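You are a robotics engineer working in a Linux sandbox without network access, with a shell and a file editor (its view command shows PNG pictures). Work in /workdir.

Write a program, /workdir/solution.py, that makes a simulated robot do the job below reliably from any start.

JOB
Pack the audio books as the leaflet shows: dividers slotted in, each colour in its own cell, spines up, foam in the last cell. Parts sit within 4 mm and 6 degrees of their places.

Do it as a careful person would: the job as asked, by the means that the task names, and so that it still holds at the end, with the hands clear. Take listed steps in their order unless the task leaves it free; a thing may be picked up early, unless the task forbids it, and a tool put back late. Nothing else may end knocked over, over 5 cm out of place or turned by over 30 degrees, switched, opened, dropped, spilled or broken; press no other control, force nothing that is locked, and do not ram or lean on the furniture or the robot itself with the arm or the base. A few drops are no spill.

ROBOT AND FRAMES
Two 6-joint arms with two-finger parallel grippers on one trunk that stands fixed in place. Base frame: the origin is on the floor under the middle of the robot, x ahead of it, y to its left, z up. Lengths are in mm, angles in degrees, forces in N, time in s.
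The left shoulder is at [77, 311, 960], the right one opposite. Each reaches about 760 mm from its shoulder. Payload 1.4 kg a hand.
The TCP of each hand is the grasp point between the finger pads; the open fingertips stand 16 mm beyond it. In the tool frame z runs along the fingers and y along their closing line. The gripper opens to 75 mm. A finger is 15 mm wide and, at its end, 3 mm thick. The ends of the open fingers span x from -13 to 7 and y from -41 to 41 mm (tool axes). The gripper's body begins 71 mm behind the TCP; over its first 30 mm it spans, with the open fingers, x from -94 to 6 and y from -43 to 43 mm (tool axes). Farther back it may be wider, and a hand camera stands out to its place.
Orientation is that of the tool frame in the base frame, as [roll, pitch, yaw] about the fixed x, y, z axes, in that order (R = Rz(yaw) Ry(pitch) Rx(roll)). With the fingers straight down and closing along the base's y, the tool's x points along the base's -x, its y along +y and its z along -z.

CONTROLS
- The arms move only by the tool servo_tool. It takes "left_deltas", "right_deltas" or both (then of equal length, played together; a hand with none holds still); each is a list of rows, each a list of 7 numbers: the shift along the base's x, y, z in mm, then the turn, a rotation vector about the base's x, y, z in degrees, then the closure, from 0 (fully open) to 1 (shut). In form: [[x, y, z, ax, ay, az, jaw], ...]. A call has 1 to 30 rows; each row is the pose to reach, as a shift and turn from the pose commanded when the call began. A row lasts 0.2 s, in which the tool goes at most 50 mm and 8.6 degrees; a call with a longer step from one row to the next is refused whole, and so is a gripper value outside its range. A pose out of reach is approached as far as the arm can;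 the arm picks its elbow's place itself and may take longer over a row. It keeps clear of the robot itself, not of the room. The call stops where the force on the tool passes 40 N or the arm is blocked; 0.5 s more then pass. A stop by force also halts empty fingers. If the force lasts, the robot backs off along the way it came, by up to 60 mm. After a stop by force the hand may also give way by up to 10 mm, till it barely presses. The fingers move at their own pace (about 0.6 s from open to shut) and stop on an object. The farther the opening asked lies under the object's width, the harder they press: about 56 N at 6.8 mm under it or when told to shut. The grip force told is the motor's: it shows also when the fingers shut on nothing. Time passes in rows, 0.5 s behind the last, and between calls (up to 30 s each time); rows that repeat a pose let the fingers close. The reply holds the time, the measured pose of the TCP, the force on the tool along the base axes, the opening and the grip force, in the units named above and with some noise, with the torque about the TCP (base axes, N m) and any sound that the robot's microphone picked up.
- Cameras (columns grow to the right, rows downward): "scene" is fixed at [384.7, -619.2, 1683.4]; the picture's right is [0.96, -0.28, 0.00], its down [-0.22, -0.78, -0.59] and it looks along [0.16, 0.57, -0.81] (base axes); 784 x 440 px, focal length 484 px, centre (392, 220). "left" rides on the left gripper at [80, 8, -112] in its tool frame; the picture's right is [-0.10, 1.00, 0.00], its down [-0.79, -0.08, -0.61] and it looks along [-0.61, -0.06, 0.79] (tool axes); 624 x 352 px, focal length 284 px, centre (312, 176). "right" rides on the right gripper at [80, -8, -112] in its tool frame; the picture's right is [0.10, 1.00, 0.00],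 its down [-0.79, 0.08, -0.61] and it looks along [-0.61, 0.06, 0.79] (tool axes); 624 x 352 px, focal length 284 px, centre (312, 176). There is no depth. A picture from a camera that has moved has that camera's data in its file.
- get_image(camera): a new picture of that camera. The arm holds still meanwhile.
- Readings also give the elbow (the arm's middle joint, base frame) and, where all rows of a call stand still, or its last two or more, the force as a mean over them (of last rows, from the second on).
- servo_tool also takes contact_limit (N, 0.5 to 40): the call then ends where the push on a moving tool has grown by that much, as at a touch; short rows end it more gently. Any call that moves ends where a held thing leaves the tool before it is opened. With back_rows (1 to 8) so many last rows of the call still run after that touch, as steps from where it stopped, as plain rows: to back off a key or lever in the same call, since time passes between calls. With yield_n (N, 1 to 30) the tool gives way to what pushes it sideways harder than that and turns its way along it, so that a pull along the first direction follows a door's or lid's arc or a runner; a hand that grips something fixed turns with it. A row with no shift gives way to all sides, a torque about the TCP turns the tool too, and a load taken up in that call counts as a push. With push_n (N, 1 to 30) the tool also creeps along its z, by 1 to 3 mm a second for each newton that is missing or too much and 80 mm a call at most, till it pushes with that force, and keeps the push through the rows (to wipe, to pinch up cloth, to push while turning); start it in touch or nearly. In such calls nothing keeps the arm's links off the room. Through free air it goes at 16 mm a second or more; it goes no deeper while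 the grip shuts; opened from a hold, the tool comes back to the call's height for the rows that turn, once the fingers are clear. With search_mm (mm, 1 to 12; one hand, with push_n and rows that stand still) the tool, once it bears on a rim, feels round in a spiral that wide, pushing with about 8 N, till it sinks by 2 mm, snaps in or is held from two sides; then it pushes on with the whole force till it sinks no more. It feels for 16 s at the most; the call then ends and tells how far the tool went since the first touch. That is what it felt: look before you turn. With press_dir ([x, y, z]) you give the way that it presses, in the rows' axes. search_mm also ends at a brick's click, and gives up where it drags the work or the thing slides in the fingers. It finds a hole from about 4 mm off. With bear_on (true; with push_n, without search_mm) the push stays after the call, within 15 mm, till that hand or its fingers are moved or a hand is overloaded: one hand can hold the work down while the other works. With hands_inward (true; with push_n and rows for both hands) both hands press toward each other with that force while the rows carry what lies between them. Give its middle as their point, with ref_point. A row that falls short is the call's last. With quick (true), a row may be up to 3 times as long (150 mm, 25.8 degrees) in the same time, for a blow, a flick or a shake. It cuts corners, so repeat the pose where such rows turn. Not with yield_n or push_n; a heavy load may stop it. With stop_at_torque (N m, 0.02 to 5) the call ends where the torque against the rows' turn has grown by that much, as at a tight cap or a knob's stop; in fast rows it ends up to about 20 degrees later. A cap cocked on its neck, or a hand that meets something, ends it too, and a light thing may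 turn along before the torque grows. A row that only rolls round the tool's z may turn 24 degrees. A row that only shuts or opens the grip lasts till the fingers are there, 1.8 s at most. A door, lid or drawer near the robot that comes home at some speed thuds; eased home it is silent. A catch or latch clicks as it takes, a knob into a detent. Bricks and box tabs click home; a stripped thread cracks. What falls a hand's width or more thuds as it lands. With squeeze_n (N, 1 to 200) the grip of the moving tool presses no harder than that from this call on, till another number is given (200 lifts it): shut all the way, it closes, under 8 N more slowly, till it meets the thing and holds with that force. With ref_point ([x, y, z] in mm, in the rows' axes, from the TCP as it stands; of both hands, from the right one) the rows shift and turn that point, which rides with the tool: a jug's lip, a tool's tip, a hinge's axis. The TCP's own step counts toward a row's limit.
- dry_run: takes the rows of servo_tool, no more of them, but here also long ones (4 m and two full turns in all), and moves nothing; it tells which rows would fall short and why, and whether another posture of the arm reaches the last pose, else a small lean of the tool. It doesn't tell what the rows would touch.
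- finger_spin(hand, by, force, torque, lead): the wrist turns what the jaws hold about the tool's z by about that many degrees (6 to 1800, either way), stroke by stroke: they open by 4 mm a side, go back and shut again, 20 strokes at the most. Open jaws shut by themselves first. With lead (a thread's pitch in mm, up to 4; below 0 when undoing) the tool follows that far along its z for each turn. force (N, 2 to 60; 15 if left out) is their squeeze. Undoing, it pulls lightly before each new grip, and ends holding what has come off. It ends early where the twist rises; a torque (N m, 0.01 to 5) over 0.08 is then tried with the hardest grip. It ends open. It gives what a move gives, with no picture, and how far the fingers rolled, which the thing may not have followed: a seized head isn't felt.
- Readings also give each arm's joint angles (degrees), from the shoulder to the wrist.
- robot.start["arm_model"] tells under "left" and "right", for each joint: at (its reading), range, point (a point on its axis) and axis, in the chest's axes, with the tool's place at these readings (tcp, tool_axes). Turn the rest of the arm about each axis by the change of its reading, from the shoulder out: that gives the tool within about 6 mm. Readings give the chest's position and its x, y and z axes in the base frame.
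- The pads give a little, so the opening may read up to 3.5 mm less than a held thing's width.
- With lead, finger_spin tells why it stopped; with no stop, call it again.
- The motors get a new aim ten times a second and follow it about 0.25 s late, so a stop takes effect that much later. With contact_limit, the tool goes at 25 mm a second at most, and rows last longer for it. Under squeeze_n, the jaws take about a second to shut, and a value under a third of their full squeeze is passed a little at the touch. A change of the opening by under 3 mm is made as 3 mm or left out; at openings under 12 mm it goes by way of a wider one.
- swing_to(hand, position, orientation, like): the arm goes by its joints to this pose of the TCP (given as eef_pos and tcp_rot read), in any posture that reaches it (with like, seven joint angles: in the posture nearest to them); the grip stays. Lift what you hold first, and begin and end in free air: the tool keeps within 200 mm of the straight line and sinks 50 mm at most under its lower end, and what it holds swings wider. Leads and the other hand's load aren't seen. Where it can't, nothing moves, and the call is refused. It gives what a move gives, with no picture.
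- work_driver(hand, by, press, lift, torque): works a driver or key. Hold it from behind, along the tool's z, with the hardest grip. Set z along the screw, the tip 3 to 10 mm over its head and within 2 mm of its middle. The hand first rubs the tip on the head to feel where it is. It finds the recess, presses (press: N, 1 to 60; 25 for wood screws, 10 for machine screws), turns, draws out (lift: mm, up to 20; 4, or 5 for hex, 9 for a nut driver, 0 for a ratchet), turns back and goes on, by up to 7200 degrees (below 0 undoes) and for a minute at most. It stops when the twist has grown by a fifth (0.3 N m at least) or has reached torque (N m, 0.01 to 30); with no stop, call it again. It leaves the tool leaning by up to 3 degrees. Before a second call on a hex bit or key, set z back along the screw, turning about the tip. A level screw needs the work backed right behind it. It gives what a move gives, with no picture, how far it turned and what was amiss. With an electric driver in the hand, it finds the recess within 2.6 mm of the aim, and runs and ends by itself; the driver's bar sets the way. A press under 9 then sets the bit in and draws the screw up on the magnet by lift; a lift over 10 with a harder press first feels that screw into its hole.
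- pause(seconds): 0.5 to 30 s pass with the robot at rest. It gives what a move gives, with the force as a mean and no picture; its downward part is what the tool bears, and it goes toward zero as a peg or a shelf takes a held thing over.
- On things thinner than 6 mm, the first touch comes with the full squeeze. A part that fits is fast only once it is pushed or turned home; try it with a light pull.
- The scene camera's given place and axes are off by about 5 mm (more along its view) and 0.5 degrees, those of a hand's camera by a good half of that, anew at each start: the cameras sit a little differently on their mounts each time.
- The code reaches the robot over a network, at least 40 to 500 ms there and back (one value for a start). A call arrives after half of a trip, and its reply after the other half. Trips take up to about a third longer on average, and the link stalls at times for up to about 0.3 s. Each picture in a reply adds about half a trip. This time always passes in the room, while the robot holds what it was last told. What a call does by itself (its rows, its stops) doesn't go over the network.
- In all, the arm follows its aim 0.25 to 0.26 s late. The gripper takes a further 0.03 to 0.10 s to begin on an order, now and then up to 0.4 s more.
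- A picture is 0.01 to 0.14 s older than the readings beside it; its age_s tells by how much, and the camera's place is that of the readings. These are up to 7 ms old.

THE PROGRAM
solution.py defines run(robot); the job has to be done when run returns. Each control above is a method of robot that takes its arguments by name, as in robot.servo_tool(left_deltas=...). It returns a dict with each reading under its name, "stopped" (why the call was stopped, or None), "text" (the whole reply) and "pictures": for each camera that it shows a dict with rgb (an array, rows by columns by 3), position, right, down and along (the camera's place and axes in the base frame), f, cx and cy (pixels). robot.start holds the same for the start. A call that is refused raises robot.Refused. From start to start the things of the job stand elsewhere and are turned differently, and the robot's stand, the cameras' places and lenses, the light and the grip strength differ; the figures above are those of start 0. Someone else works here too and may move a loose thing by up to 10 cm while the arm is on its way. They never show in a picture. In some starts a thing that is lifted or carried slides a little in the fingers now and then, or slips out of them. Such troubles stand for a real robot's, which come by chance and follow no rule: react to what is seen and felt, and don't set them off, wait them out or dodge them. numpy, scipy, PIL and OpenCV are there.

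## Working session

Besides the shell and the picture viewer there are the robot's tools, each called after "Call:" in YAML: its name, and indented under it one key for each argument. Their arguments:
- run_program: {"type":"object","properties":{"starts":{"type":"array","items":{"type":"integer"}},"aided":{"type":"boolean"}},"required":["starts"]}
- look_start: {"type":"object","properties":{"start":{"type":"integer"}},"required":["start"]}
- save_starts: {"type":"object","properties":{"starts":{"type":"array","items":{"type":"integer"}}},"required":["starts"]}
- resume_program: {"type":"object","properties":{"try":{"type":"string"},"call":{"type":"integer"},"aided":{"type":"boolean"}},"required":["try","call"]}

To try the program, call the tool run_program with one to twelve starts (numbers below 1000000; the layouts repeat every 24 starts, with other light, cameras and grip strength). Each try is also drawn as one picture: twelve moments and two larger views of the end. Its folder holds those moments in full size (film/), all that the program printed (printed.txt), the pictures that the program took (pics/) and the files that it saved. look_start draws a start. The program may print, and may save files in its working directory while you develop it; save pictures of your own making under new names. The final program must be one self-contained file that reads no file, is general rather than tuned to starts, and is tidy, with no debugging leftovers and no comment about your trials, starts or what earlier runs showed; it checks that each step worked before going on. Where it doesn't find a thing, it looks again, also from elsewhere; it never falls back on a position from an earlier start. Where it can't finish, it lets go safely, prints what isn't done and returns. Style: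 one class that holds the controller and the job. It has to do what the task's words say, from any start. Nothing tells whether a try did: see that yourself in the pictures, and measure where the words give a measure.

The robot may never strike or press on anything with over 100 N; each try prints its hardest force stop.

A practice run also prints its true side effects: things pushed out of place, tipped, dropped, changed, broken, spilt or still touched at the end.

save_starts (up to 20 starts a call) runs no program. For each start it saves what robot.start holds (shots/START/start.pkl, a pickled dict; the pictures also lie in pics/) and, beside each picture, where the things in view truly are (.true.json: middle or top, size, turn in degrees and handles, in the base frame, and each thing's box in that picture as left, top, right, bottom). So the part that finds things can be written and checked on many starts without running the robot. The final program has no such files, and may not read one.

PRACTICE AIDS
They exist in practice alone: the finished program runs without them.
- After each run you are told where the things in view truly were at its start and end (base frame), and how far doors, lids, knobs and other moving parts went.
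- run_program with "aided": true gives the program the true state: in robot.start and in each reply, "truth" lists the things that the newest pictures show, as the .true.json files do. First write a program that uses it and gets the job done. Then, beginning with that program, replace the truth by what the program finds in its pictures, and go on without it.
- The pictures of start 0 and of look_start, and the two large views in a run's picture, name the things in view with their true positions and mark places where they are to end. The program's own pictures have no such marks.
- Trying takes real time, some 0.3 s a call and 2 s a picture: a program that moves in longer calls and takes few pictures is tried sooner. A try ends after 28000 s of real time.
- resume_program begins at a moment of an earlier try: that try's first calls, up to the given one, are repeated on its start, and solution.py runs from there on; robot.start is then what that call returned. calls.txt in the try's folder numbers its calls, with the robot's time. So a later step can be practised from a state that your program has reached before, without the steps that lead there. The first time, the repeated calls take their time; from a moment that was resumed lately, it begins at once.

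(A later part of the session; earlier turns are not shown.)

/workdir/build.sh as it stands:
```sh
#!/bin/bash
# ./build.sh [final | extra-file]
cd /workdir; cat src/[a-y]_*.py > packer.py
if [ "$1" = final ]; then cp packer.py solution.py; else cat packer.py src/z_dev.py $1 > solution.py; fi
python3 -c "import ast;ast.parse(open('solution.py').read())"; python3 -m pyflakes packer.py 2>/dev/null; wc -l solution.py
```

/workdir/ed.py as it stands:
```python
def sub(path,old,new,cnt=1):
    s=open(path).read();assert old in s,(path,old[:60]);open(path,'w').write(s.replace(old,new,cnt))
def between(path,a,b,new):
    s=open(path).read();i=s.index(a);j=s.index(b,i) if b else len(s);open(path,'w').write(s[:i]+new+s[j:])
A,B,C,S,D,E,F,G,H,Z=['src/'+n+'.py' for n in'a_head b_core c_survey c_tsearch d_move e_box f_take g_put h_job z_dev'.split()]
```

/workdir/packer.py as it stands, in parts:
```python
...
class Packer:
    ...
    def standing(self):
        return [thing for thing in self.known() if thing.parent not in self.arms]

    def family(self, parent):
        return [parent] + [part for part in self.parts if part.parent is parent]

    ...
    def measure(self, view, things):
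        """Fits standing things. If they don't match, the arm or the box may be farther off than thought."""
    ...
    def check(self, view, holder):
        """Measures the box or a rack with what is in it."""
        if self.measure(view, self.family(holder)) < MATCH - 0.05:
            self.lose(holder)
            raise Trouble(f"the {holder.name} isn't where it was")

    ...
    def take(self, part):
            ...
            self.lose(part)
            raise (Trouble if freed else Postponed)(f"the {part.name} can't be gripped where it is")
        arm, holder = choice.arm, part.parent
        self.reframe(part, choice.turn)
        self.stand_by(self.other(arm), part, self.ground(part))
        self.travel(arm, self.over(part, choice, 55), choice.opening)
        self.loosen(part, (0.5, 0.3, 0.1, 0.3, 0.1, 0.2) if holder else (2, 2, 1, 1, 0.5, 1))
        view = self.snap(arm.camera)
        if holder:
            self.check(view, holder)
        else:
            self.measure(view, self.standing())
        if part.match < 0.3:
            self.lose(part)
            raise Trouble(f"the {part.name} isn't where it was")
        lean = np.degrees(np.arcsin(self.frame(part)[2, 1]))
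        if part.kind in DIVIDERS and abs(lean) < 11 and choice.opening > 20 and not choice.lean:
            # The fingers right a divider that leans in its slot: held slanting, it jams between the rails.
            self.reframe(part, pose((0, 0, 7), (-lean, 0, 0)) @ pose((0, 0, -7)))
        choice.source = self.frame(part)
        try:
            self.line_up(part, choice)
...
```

```bash
cd /workdir && cat rep.py; python3 rep.py runs/043_start451 fit489 fit491 2>&1 | tail -5
```

```text
from offl import *
import types,gzip,os
g={};exec(compile(open('packer.py').read(),'packer','exec'),g);globals().update(g)
m=types.ModuleType('packer_rec');sys.modules['packer_rec']=m;m.Record=Record
def state(run,n):
    d=run if os.path.isdir(str(run)) else sorted(glob.glob(f'runs/*_start{run}'))[-1]
    st,v,things,a,k=pickle.load(gzip.open(f'{d}/fit{n:03d}.pkl'));P=Packer.__new__(Packer);P.__dict__.update(st)
    im=cv2.imread(f'{d}/view{v.id:03d}.png',-1);v.rgb=im[...,2::-1].astype(np.float32);v.hidden=im[...,3]<255;prepared(v)
    return P,v,things,a,k
def mont(ims,cols=2,w=780,out='v/m.png'):
    ims=[cv2.resize(i,(w,int(w*0.563)),interpolation=cv2.INTER_AREA) for i in ims]
    while len(ims)%cols: ims.append(ims[0]*0)
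    cv2.imwrite(out,np.vstack([np.hstack(ims[i:i+cols]) for i in range(0,len(ims),cols)]))
if __name__=='__main__':
    ims=[]
    for n in sys.argv[2:]:
        P,v,things,a,k=state(sys.argv[1],int(n));print(n,round(P.fit(v,things,0.0),2));ims.append(draw(g,P,v,things))
    mont(ims,min(2,len(ims)))
Traceback (most recent call last):
  File "/workdir/rep.py", line 17, in <module>
    P,v,things,a,k=state(sys.argv[1],int(n));print(n,round(P.fit(v,things,0.0),2));ims.append(draw(g,P,v,things))
                                     ~~~^^^
ValueError: invalid literal for int() with base 10: 'fit489'
```

```bash
cd /workdir && python3 rep.py runs/043_start451 484 488 489 520 2>&1 | tail -5; cat src/c_survey.py
```

```text
484 0.28
488 0.57
489 0.21
520 0.76
    # ------------------------------------------------------------ finding things

    def overview(self):
        """A scene picture of the whole work area, put together from several poses of the arms."""
        area = np.array([(x, y, TABLE + 30) for x in range(280, 800, 25) for y in range(-380, 500, 25)])
        whole = self.snap(self.scene)
        pixels = project(whole, apply(inverse(self.frame(self.scene)), area))
        for _ in range(4):
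            unseen = pixels[look_up(whole.hidden[None], pixels)]
            if len(unseen) < 0.03 * len(area):
                break
            for arm in self.arms:
                if not look_up(self.arm_mask(whole, arm, self.frame(arm), arm.angles)[None], unseen).any():
                    continue
                options = [hand_pose((x, arm.side * y, 1010), arm.side * azimuth, tilt)
                           for x, y, azimuth, tilt in ((250, 480, 0, 0), (300, 130, -20, 0), (290, 300, 0, 0),
                                                       (480, 440, 0, 25), (480, 150, -20, 25))]
                hiding = [look_up(self.arm_mask(whole, arm, hand, self.solve(arm, hand)[0])[None], unseen).sum()
                          for hand in options]
                self.travel(arm, self.within_reach(arm, options[np.argmin(hiding)]))
            view = self.snap(self.scene)
            fresh = whole.hidden & ~view.hidden
            whole.rgb[fresh], whole.hidden[fresh] = view.rgb[fresh], False
        return prepared(whole)

    @staticmethod
    def tint(view, kind):
        """How well each pixel's colour suits wood, foam, card or a cassette's colour."""
        rgb = blurred(view.rgb, 1)
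        light = np.log(rgb.mean(2) / np.percentile(rgb[~view.hidden].mean(1), 85) + 0.01)
        shade, level, spread, give = LOOKS.get(kind) or (SHADES[kind], -0.4, 0.3, 0.9)
        miss = np.sum((hue(rgb) - hue(shade)) ** 2, axis=2) / spread ** 2 + ((light - level) / give) ** 2
        return 0.5 * np.exp(-0.5 * miss) * ~view.hidden

    def best_place(self, view, thing, xs, ys, yaws, tint=None, free=None):
        """Where a thing standing on the table fits a picture best, and how well."""
        places, scores = self.sweep(view, thing, xs, ys, yaws, tint)
        if free is not None:
            scores = np.where(free(places), scores, -1)
        x, y, yaw = places[scores.argmax()]
        return pose((x, y, TABLE), (0, 0, yaw)), scores.max()

    def find_rack(self, view, arm):
        """Adds the rack on this arm's side, with the parts that stand in it."""
        cassettes, dividers = rack_slots(arm.side)
        full = np.vstack([rack_shape(arm.side)[:1]]
                         + [part_shape("cassette") + (x, y, BOARD) for x, y in cassettes]
                         + [part_shape("cross")[:1] + (x, y, BOARD) for x, y in dividers])
        rack = self.add_thing("rack", full, None, pose(), np.zeros(6))
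        place, score = self.best_place(view, rack, range(300, 620, 4), arm.side * np.arange(130, 480, 4), (-4, 0, 4))
        self.reset(rack, None, place, STANDING * 10)
        rack.shape, rack.name, rack.lost = rack_shape(arm.side), arm.name + " rack", score < 0.15
        self.racks.append(rack)
        for x, y in cassettes:
            self.add_part("cassette", rack, (x, y, BOARD), (0.7, 0.5, 0.1, 0.4, 0.05, 0.3))
        for x, y in dividers:
            self.add_part("cross", rack, (x, y, BOARD), (1.0, 0.6, 0.1, 3.0, 0.05, 0.3))

    def add_part(self, kind, parent, position, spread):
        part = self.add_thing(kind, part_shape(kind), parent, pose(position), spread)
        part.colour, part.hues, part.grip, part.failed = kind, [], None, []
        part.cell, part.spot, part.lanes = None, None, (0, 0)
        self.parts.append(part)
        return part

    def find_box(self, view):
        self.box = self.add_thing("box", box_shape(), None, pose(), np.zeros(6))
        place, score = self.best_place(view, self.box, range(330, 790, 6), range(-170, 260, 6), range(-90, 90, 4),
                                       self.tint(view, "box"))
        self.reset(self.box, None, place, STANDING * 10)
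        self.box.lost = score < 0.35

    def check(self, view, holder):
        """Measures the box or a rack with what is in it."""
        if self.measure(view, self.family(holder)) < MATCH - 0.05:
            self.lose(holder)
            raise Trouble(f"the {holder.name} isn't where it was")

    def find_again(self, holder):
        """Looks around the last place of the box or a rack: in the scene picture, then with the hands' cameras."""
        x, y, yaw = self.ground(holder)
        around = np.arange(-130, 131, 5)
        whole = Record(kind=holder.kind, parent=None, place=pose(), states=self.certain, shape=np.vstack(
            [holder.shape] + [np.sort(apply(self.relative(part, holder), corners(part.shape)), axis=0)[None, [0, -1]]
                              for part in self.family(holder)[1:]]))
        for arm in (None, *self.arms):
            if arm is not None:
                self.park(self.other(arm))
            view = self.overview() if arm is None else self.look_at(arm, np.array([x, y]), distance=380)
            place, _ = self.best_place(view, whole, x + around, y + around, yaw + np.arange(-45, 46, 3))
            self.reset(holder, None, place, STANDING * 8)
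            try:
                self.check(view, holder)
                arm = self.nearest_arm(place[:, 3])
                self.park(self.other(arm))
                return self.check(self.look_at(arm, place[:, 3]), holder)
            except Trouble:
                self.back_off()
        self.reset(holder, None, pose((x, y, TABLE), (0, 0, yaw)), np.zeros(6))
        holder.lost = True
        raise Trouble(f"the {holder.name} isn't found")

    def find_holders(self):
        for holder in (*self.racks, self.box):
            if holder.lost:
                self.find_again(holder)

    def holder_under(self, place):
        """The rack or box over which a pose lies, if any."""
        return next((holder for holder in (*self.racks, self.box)
                     if clearance(self.ground(holder), footprint(holder.shape), (*place[:2, 3], 0), (0, 0)) < 0), None)

    def find_foam(self, view):
        """Finds the foam block standing on the table or on a rack. If it isn't seen, it is searched for later."""
        def free(places):
            return np.min([clearance(places, footprint(self.foam.shape), self.ground(other), footprint(other.shape))
                           for other in [self.box] + self.parts[:-1]], axis=0) > -8

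        place, score = self.best_place(view, self.foam, range(300, 800, 5), range(-300, 380, 5),
                                       range(-90, 90, 10), self.tint(view, "foam"), free)
        rack = self.holder_under(place)
        self.reset(self.foam, None, moved(place, (0, 0, BOARD * bool(rack))), (8, 8, 2, 0.1, 0.1, 6))
        self.attach(self.foam, rack)
        if score < 0.3:
            self.lose(self.foam)

    def note_colours(self, view):
        solids = [(self.relative(thing, view.camera), thing.shape) for thing in self.known()]
        length, _, height = SIZES["cassette"]
        spine = [(x, y, height) for x in np.linspace(4 - length / 2, length / 2 - 4, 20) for y in (-5, -2, 2, 5)]
        ends = list(itertools.product((-length / 2, length / 2), (-4, 0, 4), np.linspace(25, height - 4, 10)))
        for part in self.parts:
            if part.kind == "cassette":
                points = apply(self.relative(part, view.camera), spine + ends)
                points = points[points[:, 2] > 25]
                depth = cast(np.zeros(3), points / points[:, 2:], solids)[0]
                pixels = project(view, points[np.abs(depth - points[:, 2]) < 1])
                column, row = np.rint(pixels[look_up(~view.hidden[None], pixels)]).astype(int).T
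                part.hues += list(hue(view.rgb[row, column]))

    def sort_colours(self):
        """Names the cassettes' colours, two of each. Lettering and glare make many samples pale."""
        cassettes = [part for part in self.parts if part.kind == "cassette"]
        names, costs = list(SHADES) * 2, []
        for part in cassettes:
            if len(part.hues) < 20:
                raise Trouble("a cassette's colour isn't seen")
            hues = np.array(part.hues)
            strong = np.median(hues[np.argsort(np.linalg.norm(hues, axis=1))[len(hues) // 2:]], axis=0)
            costs.append([np.sum((strong - hue(SHADES[name])) ** 2) for name in names])
        for part, column in zip(cassettes, linear_sum_assignment(costs)[1]):
            part.colour, part.name = names[column], names[column] + " cassette"

    def comb_evidence(self, view, part):
        """How much better the comb's shape fits a divider than a cross divider's."""
        matches = []
        for kind in ("comb", "cross"):
            part.shape = part_shape(kind)
            matches.append(self.fit(view, [part], least=np.inf))
        return np.nan_to_num(matches[0] - matches[1])

    def survey(self):
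        """Finds everything in the scene picture, then lets each hand learn its errors on it."""
        self.mean, self.covariance = (each.copy() for each in self.prior)
        self.things, self.parts, self.racks = [], [], []
        view = self.overview()
        for arm in self.arms:
            self.find_rack(view, arm)
        self.find_box(view)
        self.find_holders()
        self.foam = self.add_part("foam", None, (0, 0, 0), np.zeros(6))
        self.find_foam(view)
        if self.fit(view, self.standing(), least=0.3) >= 0.3:
            self.note_colours(view)
        votes = {part: 0.0 for part in self.parts if part.kind == "cross"}
        for arm, rack in zip(self.arms, self.racks):
            self.park(self.other(arm))
            x, y, _ = self.ground(rack)
            seen = 0
            for ahead, inward, height, azimuth, tilt in ((-115, 0, 250, 0, 0), (-90, 120, 200, -25, 8),
                                                         (-40, 190, 220, 15, 15), (0, 60, 210, 60, 20)):
                view = self.look_from(arm, hand_pose((x + ahead, y - arm.side * inward, TABLE + height),
                                                     -arm.side * azimuth, tilt))
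                if self.measure(view, self.standing()) >= MATCH:
                    seen += 1
                    self.note_colours(view)
                    for part in votes:
                        votes[part] += self.comb_evidence(view, part) if part.parent is rack else 0
            if seen < 2:
                raise Trouble(f"the {arm.name} hand's camera doesn't recognise the table")
        comb = max(votes, key=votes.get)
        comb.kind, comb.colour, comb.shape = "comb", "comb", part_shape("comb")
        for part in votes:
            part.name = part.kind + " divider"
        self.sort_colours()
```

View /workdir/v/m.png

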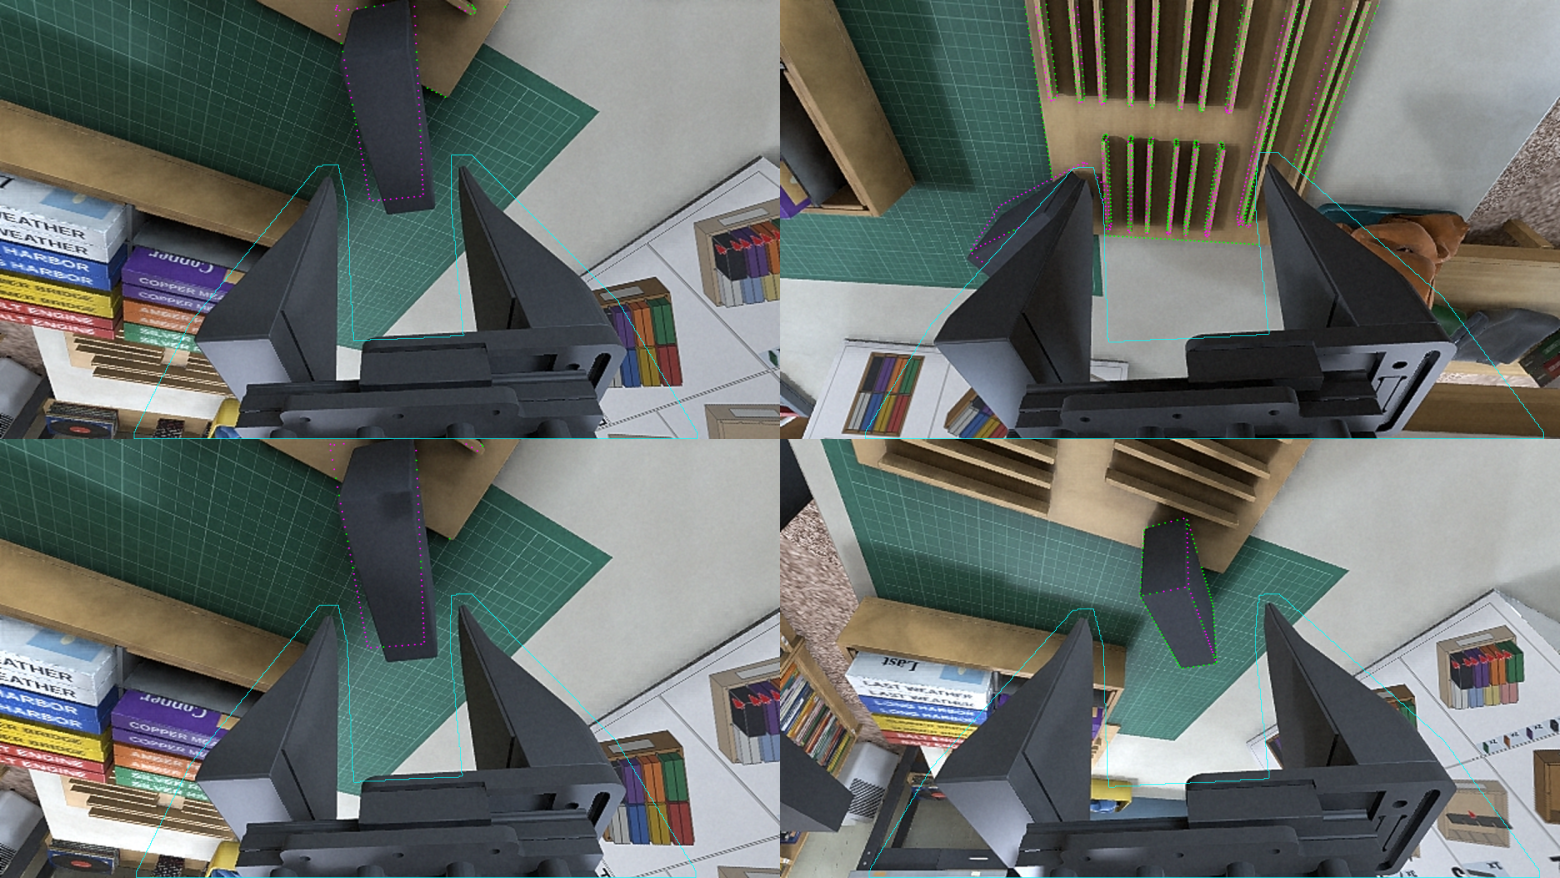

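```bash
cd /workdir && cat src/c_tsearch.py; grep -n "def measure" -A32 src/b_core.py; grep -n "def lose" -A14 src/b_core.py
```

```text
    # ------------------------------------------------------------ searching for a part that has fallen or was moved

    def search(self, part):
        """Looks for a part around its last place, then all over the table, and at last for a half hidden one."""
        last, clear = self.frame(part), SIZES[part.kind][0]
        rounds = [(last[:3, 3], spread, clear) for spread in (40, 85)]
        rounds += [(self.ground(holder) + (ahead, 0, 0), 85, 1.6 * clear + 20)
                   for ahead in (0, 190) for holder in (*self.racks, self.box)]
        for centre, spread, least in [*rounds, (last[:3, 3], 25, 80)]:
            if self.locate(part, self.search_views(part, centre), centre, heading(last), spread) > least:
                return self.attach(part, self.holder_under(self.frame(part)))
            self.reset(part, None, last, np.zeros(6))
            part.lost = True
        raise Postponed(f"the {part.name} isn't found")

    def search_views(self, part, centre):
        """Pictures of a place from three sides, in which the known things are recognised."""
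        arm, views = self.nearest_arm(centre), []
        self.park(self.other(arm))
        for turn in np.array([-55, 55, 0, -30, 30]) + self.random.uniform(-8, 8, 5):
            view = self.look_at(arm, centre, turn)
            if not self.measure(view, self.standing()) < MATCH - 0.05:
                view.camera = Record(kind="camera", name=arm.name, parent=None, place=self.frame(arm.camera),
                                     states=self.certain)
                views.append(view)
            if len(views) == 3:
                return views
        for holder in (*self.racks, self.box):
            if holder.match < MATCH:
                self.lose(holder)
        raise Trouble(f"the things around the {part.name} aren't where they were")

    def add_evidence(self, view, part):
        """Adds to a view the depth of the known things, and the colour and edges that they don't explain."""
        things, shape = self.standing(), view.hidden.shape
        rows, columns = np.mgrid[:shape[0]:2, :shape[1]:2]
        rays = np.c_[(np.c_[columns.ravel(), rows.ravel()] - view.centre) / view.focal, np.ones(rows.size)]
        hits = cast(np.zeros(3), rays, [(self.relative(thing, view.camera), thing.shape) for thing in things])
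        depth, solid, face = (cv2.resize(each.reshape(rows.shape), shape[::-1], interpolation=cv2.INTER_NEAREST)
                              for each in (np.minimum(hits[0], 2000), hits[1], hits[2]))
        view.depth = (depth + np.array([-4 if thing in self.parts else 5 for thing in things])[solid]) * ~view.hidden
        view.tint = 2 * self.tint(view, part.colour)
        for number in np.unique(solid[~view.hidden]):
            region = (solid == number) & ~view.hidden
            wooden = number >= 0 and things[number] not in self.parts
            view.tint[region] -= min(np.percentile(view.tint[region], 45 if wooden else 80), 0.85)
        view.tint = np.maximum(view.tint, -0.1) - 0.15
        expected = cv2.morphologyEx((3 * solid + face).astype(np.int16), cv2.MORPH_GRADIENT, np.ones((3, 3))) > 0
        weight = 1 - 0.6 * np.minimum(2 * blurred(expected.astype(np.float32), 1.5), 1)
        view.novel = [np.minimum(maps, maps * weight) - 0.05 for maps in (view.coarse, view.fine)]

    def relief(self, centre):
        """Heights of the known things around a place, in 2 mm cells: of their cores, and with a margin."""
        heights = np.full((1, 300, 300), TABLE, np.float32)
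        for thing in self.standing():
            for cuboid in thing.shape:
                points = apply(self.frame(thing), corners(cuboid[None]))
                cells, mask = np.rint((points[:, :2] - centre[:2]) / 2 + 150), np.zeros((300, 300), np.uint8)
                cv2.fillConvexPoly(mask, cv2.convexHull(cells.astype(np.int32)), 1)
                heights[0] = np.maximum(heights[0], mask * points[:, 2].max())
        maps = np.array([cv2.erode(heights[0], np.ones((3, 3))), cv2.dilate(heights[0], np.ones((5, 5)))])
        return Record(maps=maps - TABLE, corner=centre[:2] - 300)

    @staticmethod
    def gaps_below(relief, size, places):
        """How far a block is above the cores and above the margins of what is under it."""
        points = edge_points(np.outer((-0.5, 0.5), size)[None], 7).point.astype(np.float32)
        points = points @ places[:, :3, :3].swapaxes(1, 2).astype(np.float32) + places[:, None, :3, 3]
        cells = (points[..., :2] - relief.corner) / 2
        return [np.min(points[..., 2] - look_up(relief.maps, cells, layer), axis=1) - TABLE for layer in (0, 1)]

    def pose_scores(self, views, size, places, fine=False):
        """How well a block of this size suits the views at each pose of its middle, by colour and by edges."""
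        faces, edges = face_points(size, 16), edge_points(np.outer((-0.5, 0.5), size)[None], 13)
        scores = np.zeros(len(places))
        for view in views:
            matrices = (inverse(self.frame(view.camera)) @ places).astype(np.float32)
            turns, shifts = matrices[:, :3, :3].swapaxes(1, 2), matrices[:, None, :3, 3]
            eyes = -shifts @ matrices[:, :3, :3]
            points = faces.point.astype(np.float32) @ turns + shifts
            pixels, depths = project(view, points), np.maximum(points[..., 2], 100)
            areas = np.maximum(np.sum((eyes - faces.point) * faces.area, axis=2), 0) * view.focal ** 2 / depths ** 3
            seen = depths < look_up(view.depth[None], pixels)
            scores += np.sum(seen * areas * look_up(view.tint[None], pixels), axis=1) / 15
            points = edges.point.astype(np.float32) @ turns + shifts
            pixels = project(view, points)
            tangents = project(view, points + edges.along.astype(np.float32) @ turns) - pixels
            layers = direction_layer(tangents.reshape(-1, 2) @ [[0, 1], [-1, 0]]).reshape(len(places), -1)
            outline = ((eyes - edges.point) * edges.normals > 0).sum(2)
            seen = (100 < points[..., 2]) & (points[..., 2] < look_up(view.depth[None], pixels))
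            scores += 13 * np.sum(seen * np.array([0, 1, 0.4])[outline] * np.linalg.norm(tangents, axis=2)
                                  * look_up(view.novel[int(fine)], pixels, layers), axis=1)
        return scores

    def drawn_poses(self, relief, size, centre, yaw, spread, count=4000):
        """Random poses of a block's middle around a place, resting on whatever is there."""
        def mixed(shares, *choices):
            return np.choose(self.random.choice(len(shares), count, p=shares), choices)

        anyhow, about = self.random.uniform(-90, 90, (3, count)), self.random.normal(size=(3, count))
        angles = np.c_[mixed((0.3, 0.3, 0.4), 0, 90, anyhow[0]),
                       mixed((0.5, 0.45, 0.05), 0, 10 * about[1], anyhow[1]),
                       mixed((0.3, 0.3, 0.4), yaw + 2 * about[2], yaw + 15 * about[2], anyhow[2])]
        around = mixed((0.3, 0.7), 12, spread)[:, None] * self.random.normal(size=(count, 2))
        places = poses(np.c_[centre[:2] + around, np.zeros(count)], Rotation.from_euler("xyz", angles, degrees=True))
        places[:, 2, 3] = -mixed((0.6, 0.4), *self.gaps_below(relief, size, places))
        return places

    def likeliest_pose(self, views, size, centre, yaw, spread):
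        """The pose of a block's middle and its score: the best of many drawn ones, improved step by step."""
        relief = self.relief(centre)
        places = [self.drawn_poses(relief, size, centre, yaw, spread) for _ in range(10)]
        scores = np.concatenate([self.pose_scores(views, size, part) for part in places])
        places = np.vstack(places)[np.argsort(-scores)]
        for step, kept in zip(np.geomspace(7, 0.5, 16), np.geomspace(200, 20, 16).astype(int)):
            noise = step * self.random.normal(size=(kept, 30, 6)) * (self.random.uniform(size=(kept, 30, 6)) < 0.5)
            noise[:, 0], noise = 0, noise.reshape(-1, 6)
            trials = np.repeat(places[:kept], 30, axis=0) @ poses(
                noise[:, :3], Rotation.from_rotvec(noise[:, 3:] * 2 / size[[2, 0, 0]]))
            cores, margins = self.gaps_below(relief, size, trials)
            trials[:, 2, 3] += np.maximum(-cores - 3, 0) - np.maximum(margins - 3, 0)
            scores = self.pose_scores(views, size, trials, step < 1.3).reshape(kept, -1)
            places = trials[np.arange(kept) * 30 + scores.argmax(1)][np.argsort(-scores.max(1))]
        return places[0], scores.max()

    def locate(self, part, views, centre, yaw, spread):
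        """Finds a part's pose in the views, and which of its long edges is its top. Returns how well it shows."""
        size = np.array(SIZES[part.kind])
        for view in views:
            self.add_evidence(view, part)
        middle, score = self.likeliest_pose(views, size, centre, yaw, spread)
        ways = [middle @ pose(turn=(roll, 0, 0)) @ pose((0, 0, -size[2] / 2)) for roll in (0, 180)]
        place = max(ways, key=lambda way: self.marks_seen(part, views, way) + 0.3 * way[2, 2])
        self.reset(part, None, place, (2, 2, 2, 2, 1, 1))
        matches = [self.fit(view, [part]) for view in views]
        middle = self.frame(part) @ pose((0, 0, size[2] / 2))
        score = min(score, self.pose_scores(views, size, middle[None], fine=True)[0] + 30)
        away = np.linalg.norm(middle[:2, 3] - centre[:2])
        return score - max(away - 1.5 * spread, 0) - 200 * max(1.15 - np.nansum(matches), 0)

    def marks_seen(self, part, views, place):
        """How much the picture on a cassette's face, or a divider's slots, stand out where this pose has them."""
        length, thickness, height = SIZES[part.kind]
        plain = [(x, z) for x in np.linspace(3 - length / 2, length / 2 - 3, 12) for z in (3, height - 3)]
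        marks = {"cassette": itertools.product(range(15, 47, 5), range(12, 60, 6)), "foam": plain,
                 "comb": itertools.product((-PITCH, 0, PITCH), range(28, 46, 2)),
                 "cross": itertools.product((0,), range(3, 22))}[part.kind]
        marks, contrasts = list(marks), [0]
        for view in views:
            matrix = inverse(self.frame(view.camera)) @ place
            eye = apply(inverse(matrix), (0, 0, 0))
            face, colours = np.sign(eye[1]), []
            for spots in (plain, marks):
                points = apply(matrix, [(face * x, face * thickness / 2, z) for x, z in spots])
                pixels = project(view, points)
                seen = np.maximum(points[:, 2], 25) < look_up(view.depth[None], pixels)
                column, row = np.rint(pixels[seen]).astype(int).T
                colours.append(view.features[row, column])
            if min(map(len, colours)) > 6:
                unlike = np.linalg.norm(colours[1] - np.median(colours[0], axis=0), axis=1)
                contrasts.append(np.tanh(unlike / 0.6).mean() * abs(eye[1]) / np.linalg.norm(eye))
        return sum(contrasts) * (part.kind != "foam")

353:    def measure(self, view, things):
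354-        """Fits standing things. If they don't match, the arm or the box may be farther off than thought."""
355-        match = self.fit(view, things)
356-        if match < MATCH:
357-            doubts = [(self.box, STANDING * 6)]
358-            if view.camera.parent:
359-                doubts.append((view.camera.parent, (4, 4, 4, 1.2, 1.2, 1.2)))
360-            self.fit_loosely(view, self.standing(), doubts)
361-            match = self.fit(view, things, least=np.inf)
362-        return match
363-
364-    def guesses(self, problem, edges):
365-        """The few best starting points for a fit, out of many drawn from what is known so far."""
366-        view = problem.view
367-        pixels, normals, rates, _ = self.edge_geometry(view, problem.things, edges, self.mean)
368-        chosen = self.random.permutation(len(pixels))[:350]
369-        rates = rates[chosen] @ problem.motions[edges.owner[chosen]]
370-        pixels, normals = pixels[chosen].astype(np.float32), normals[chosen]
371-        weights = (edges.weight[chosen] * len(edges.weight) / len(chosen)).astype(np.float32)
372-        across = np.einsum("ni,nij->nj", normals, rates) / np.sqrt(len(chosen))
373-        _, spread, axes = np.linalg.svd(across, full_matrices=False)
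374-        used = np.clip(np.sum(spread > 0.3), 1, 8)
375-        spread, axes, layers = spread[:used], axes[:used], direction_layer(normals)
376-        rates = (rates @ axes.T).reshape(-1, used).T.astype(np.float32)
377-
378-        def score(maps, draws):
379-            shifted = (pixels + (part.astype(np.float32) @ rates).reshape(len(part), -1, 2)
380-                       for part in np.array_split(draws, len(draws) // 500 + 1))
381-            return (np.concatenate([look_up(maps, part, layers) @ weights for part in shifted])
382-                    - 0.3 * np.sum(draws ** 2, axis=1))
383-
384-        count = int(np.clip(30 * np.prod(1 + spread / 1.5), 300, 16000))
385-        draws = np.vstack([np.zeros(used), 1.3 * self.random.normal(size=(count, used))])
99:    def lose(self, thing):
100-        """Notes that a thing isn't where it was thought to be."""
101-        self.reset(thing, None, self.frame(thing), np.zeros(6))
102-        thing.lost = True
103-
104-    def known(self):
105-        return [thing for thing in self.things if not thing.lost and not (thing.parent and thing.parent.lost)]
106-
107-    def standing(self):
108-        return [thing for thing in self.known() if thing.parent not in self.arms]
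109-
110-    def family(self, parent):
111-        return [parent] + [part for part in self.parts if part.parent is parent]
112-
113-    def load(self, arm):
```

```bash
cd /workdir && python3 - <<'EOF'
from ed import *
sub(F,"""        if holder:
            self.check(view, holder)
        else:
            self.measure(view, self.standing())
        if part.match < 0.3:
""","""        # A poor match is put down to the holder first and, once that has been found again, to the part.
        if holder and not part.suspect:
            part.suspect = True
            self.check(view, holder)
        else:
            self.measure(view, self.family(holder) if holder else self.standing())
        part.suspect = False
        if part.match < 0.3:
""",1)
sub(C,"part.colour, part.hues, part.grip, part.failed = kind, [], None, []","part.colour, part.hues, part.grip, part.failed, part.suspect = kind, [], None, [], False",1)
EOF
./build.sh && python3 lint.py packer.py
```

```text
2261 solution.py
unused top []
unused methods Record ['__init__']
unused methods Trouble []
unused methods Postponed []
unused methods Packer ['__init__']
attrs never read []
long [] triple blank 0 double in class 0
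```

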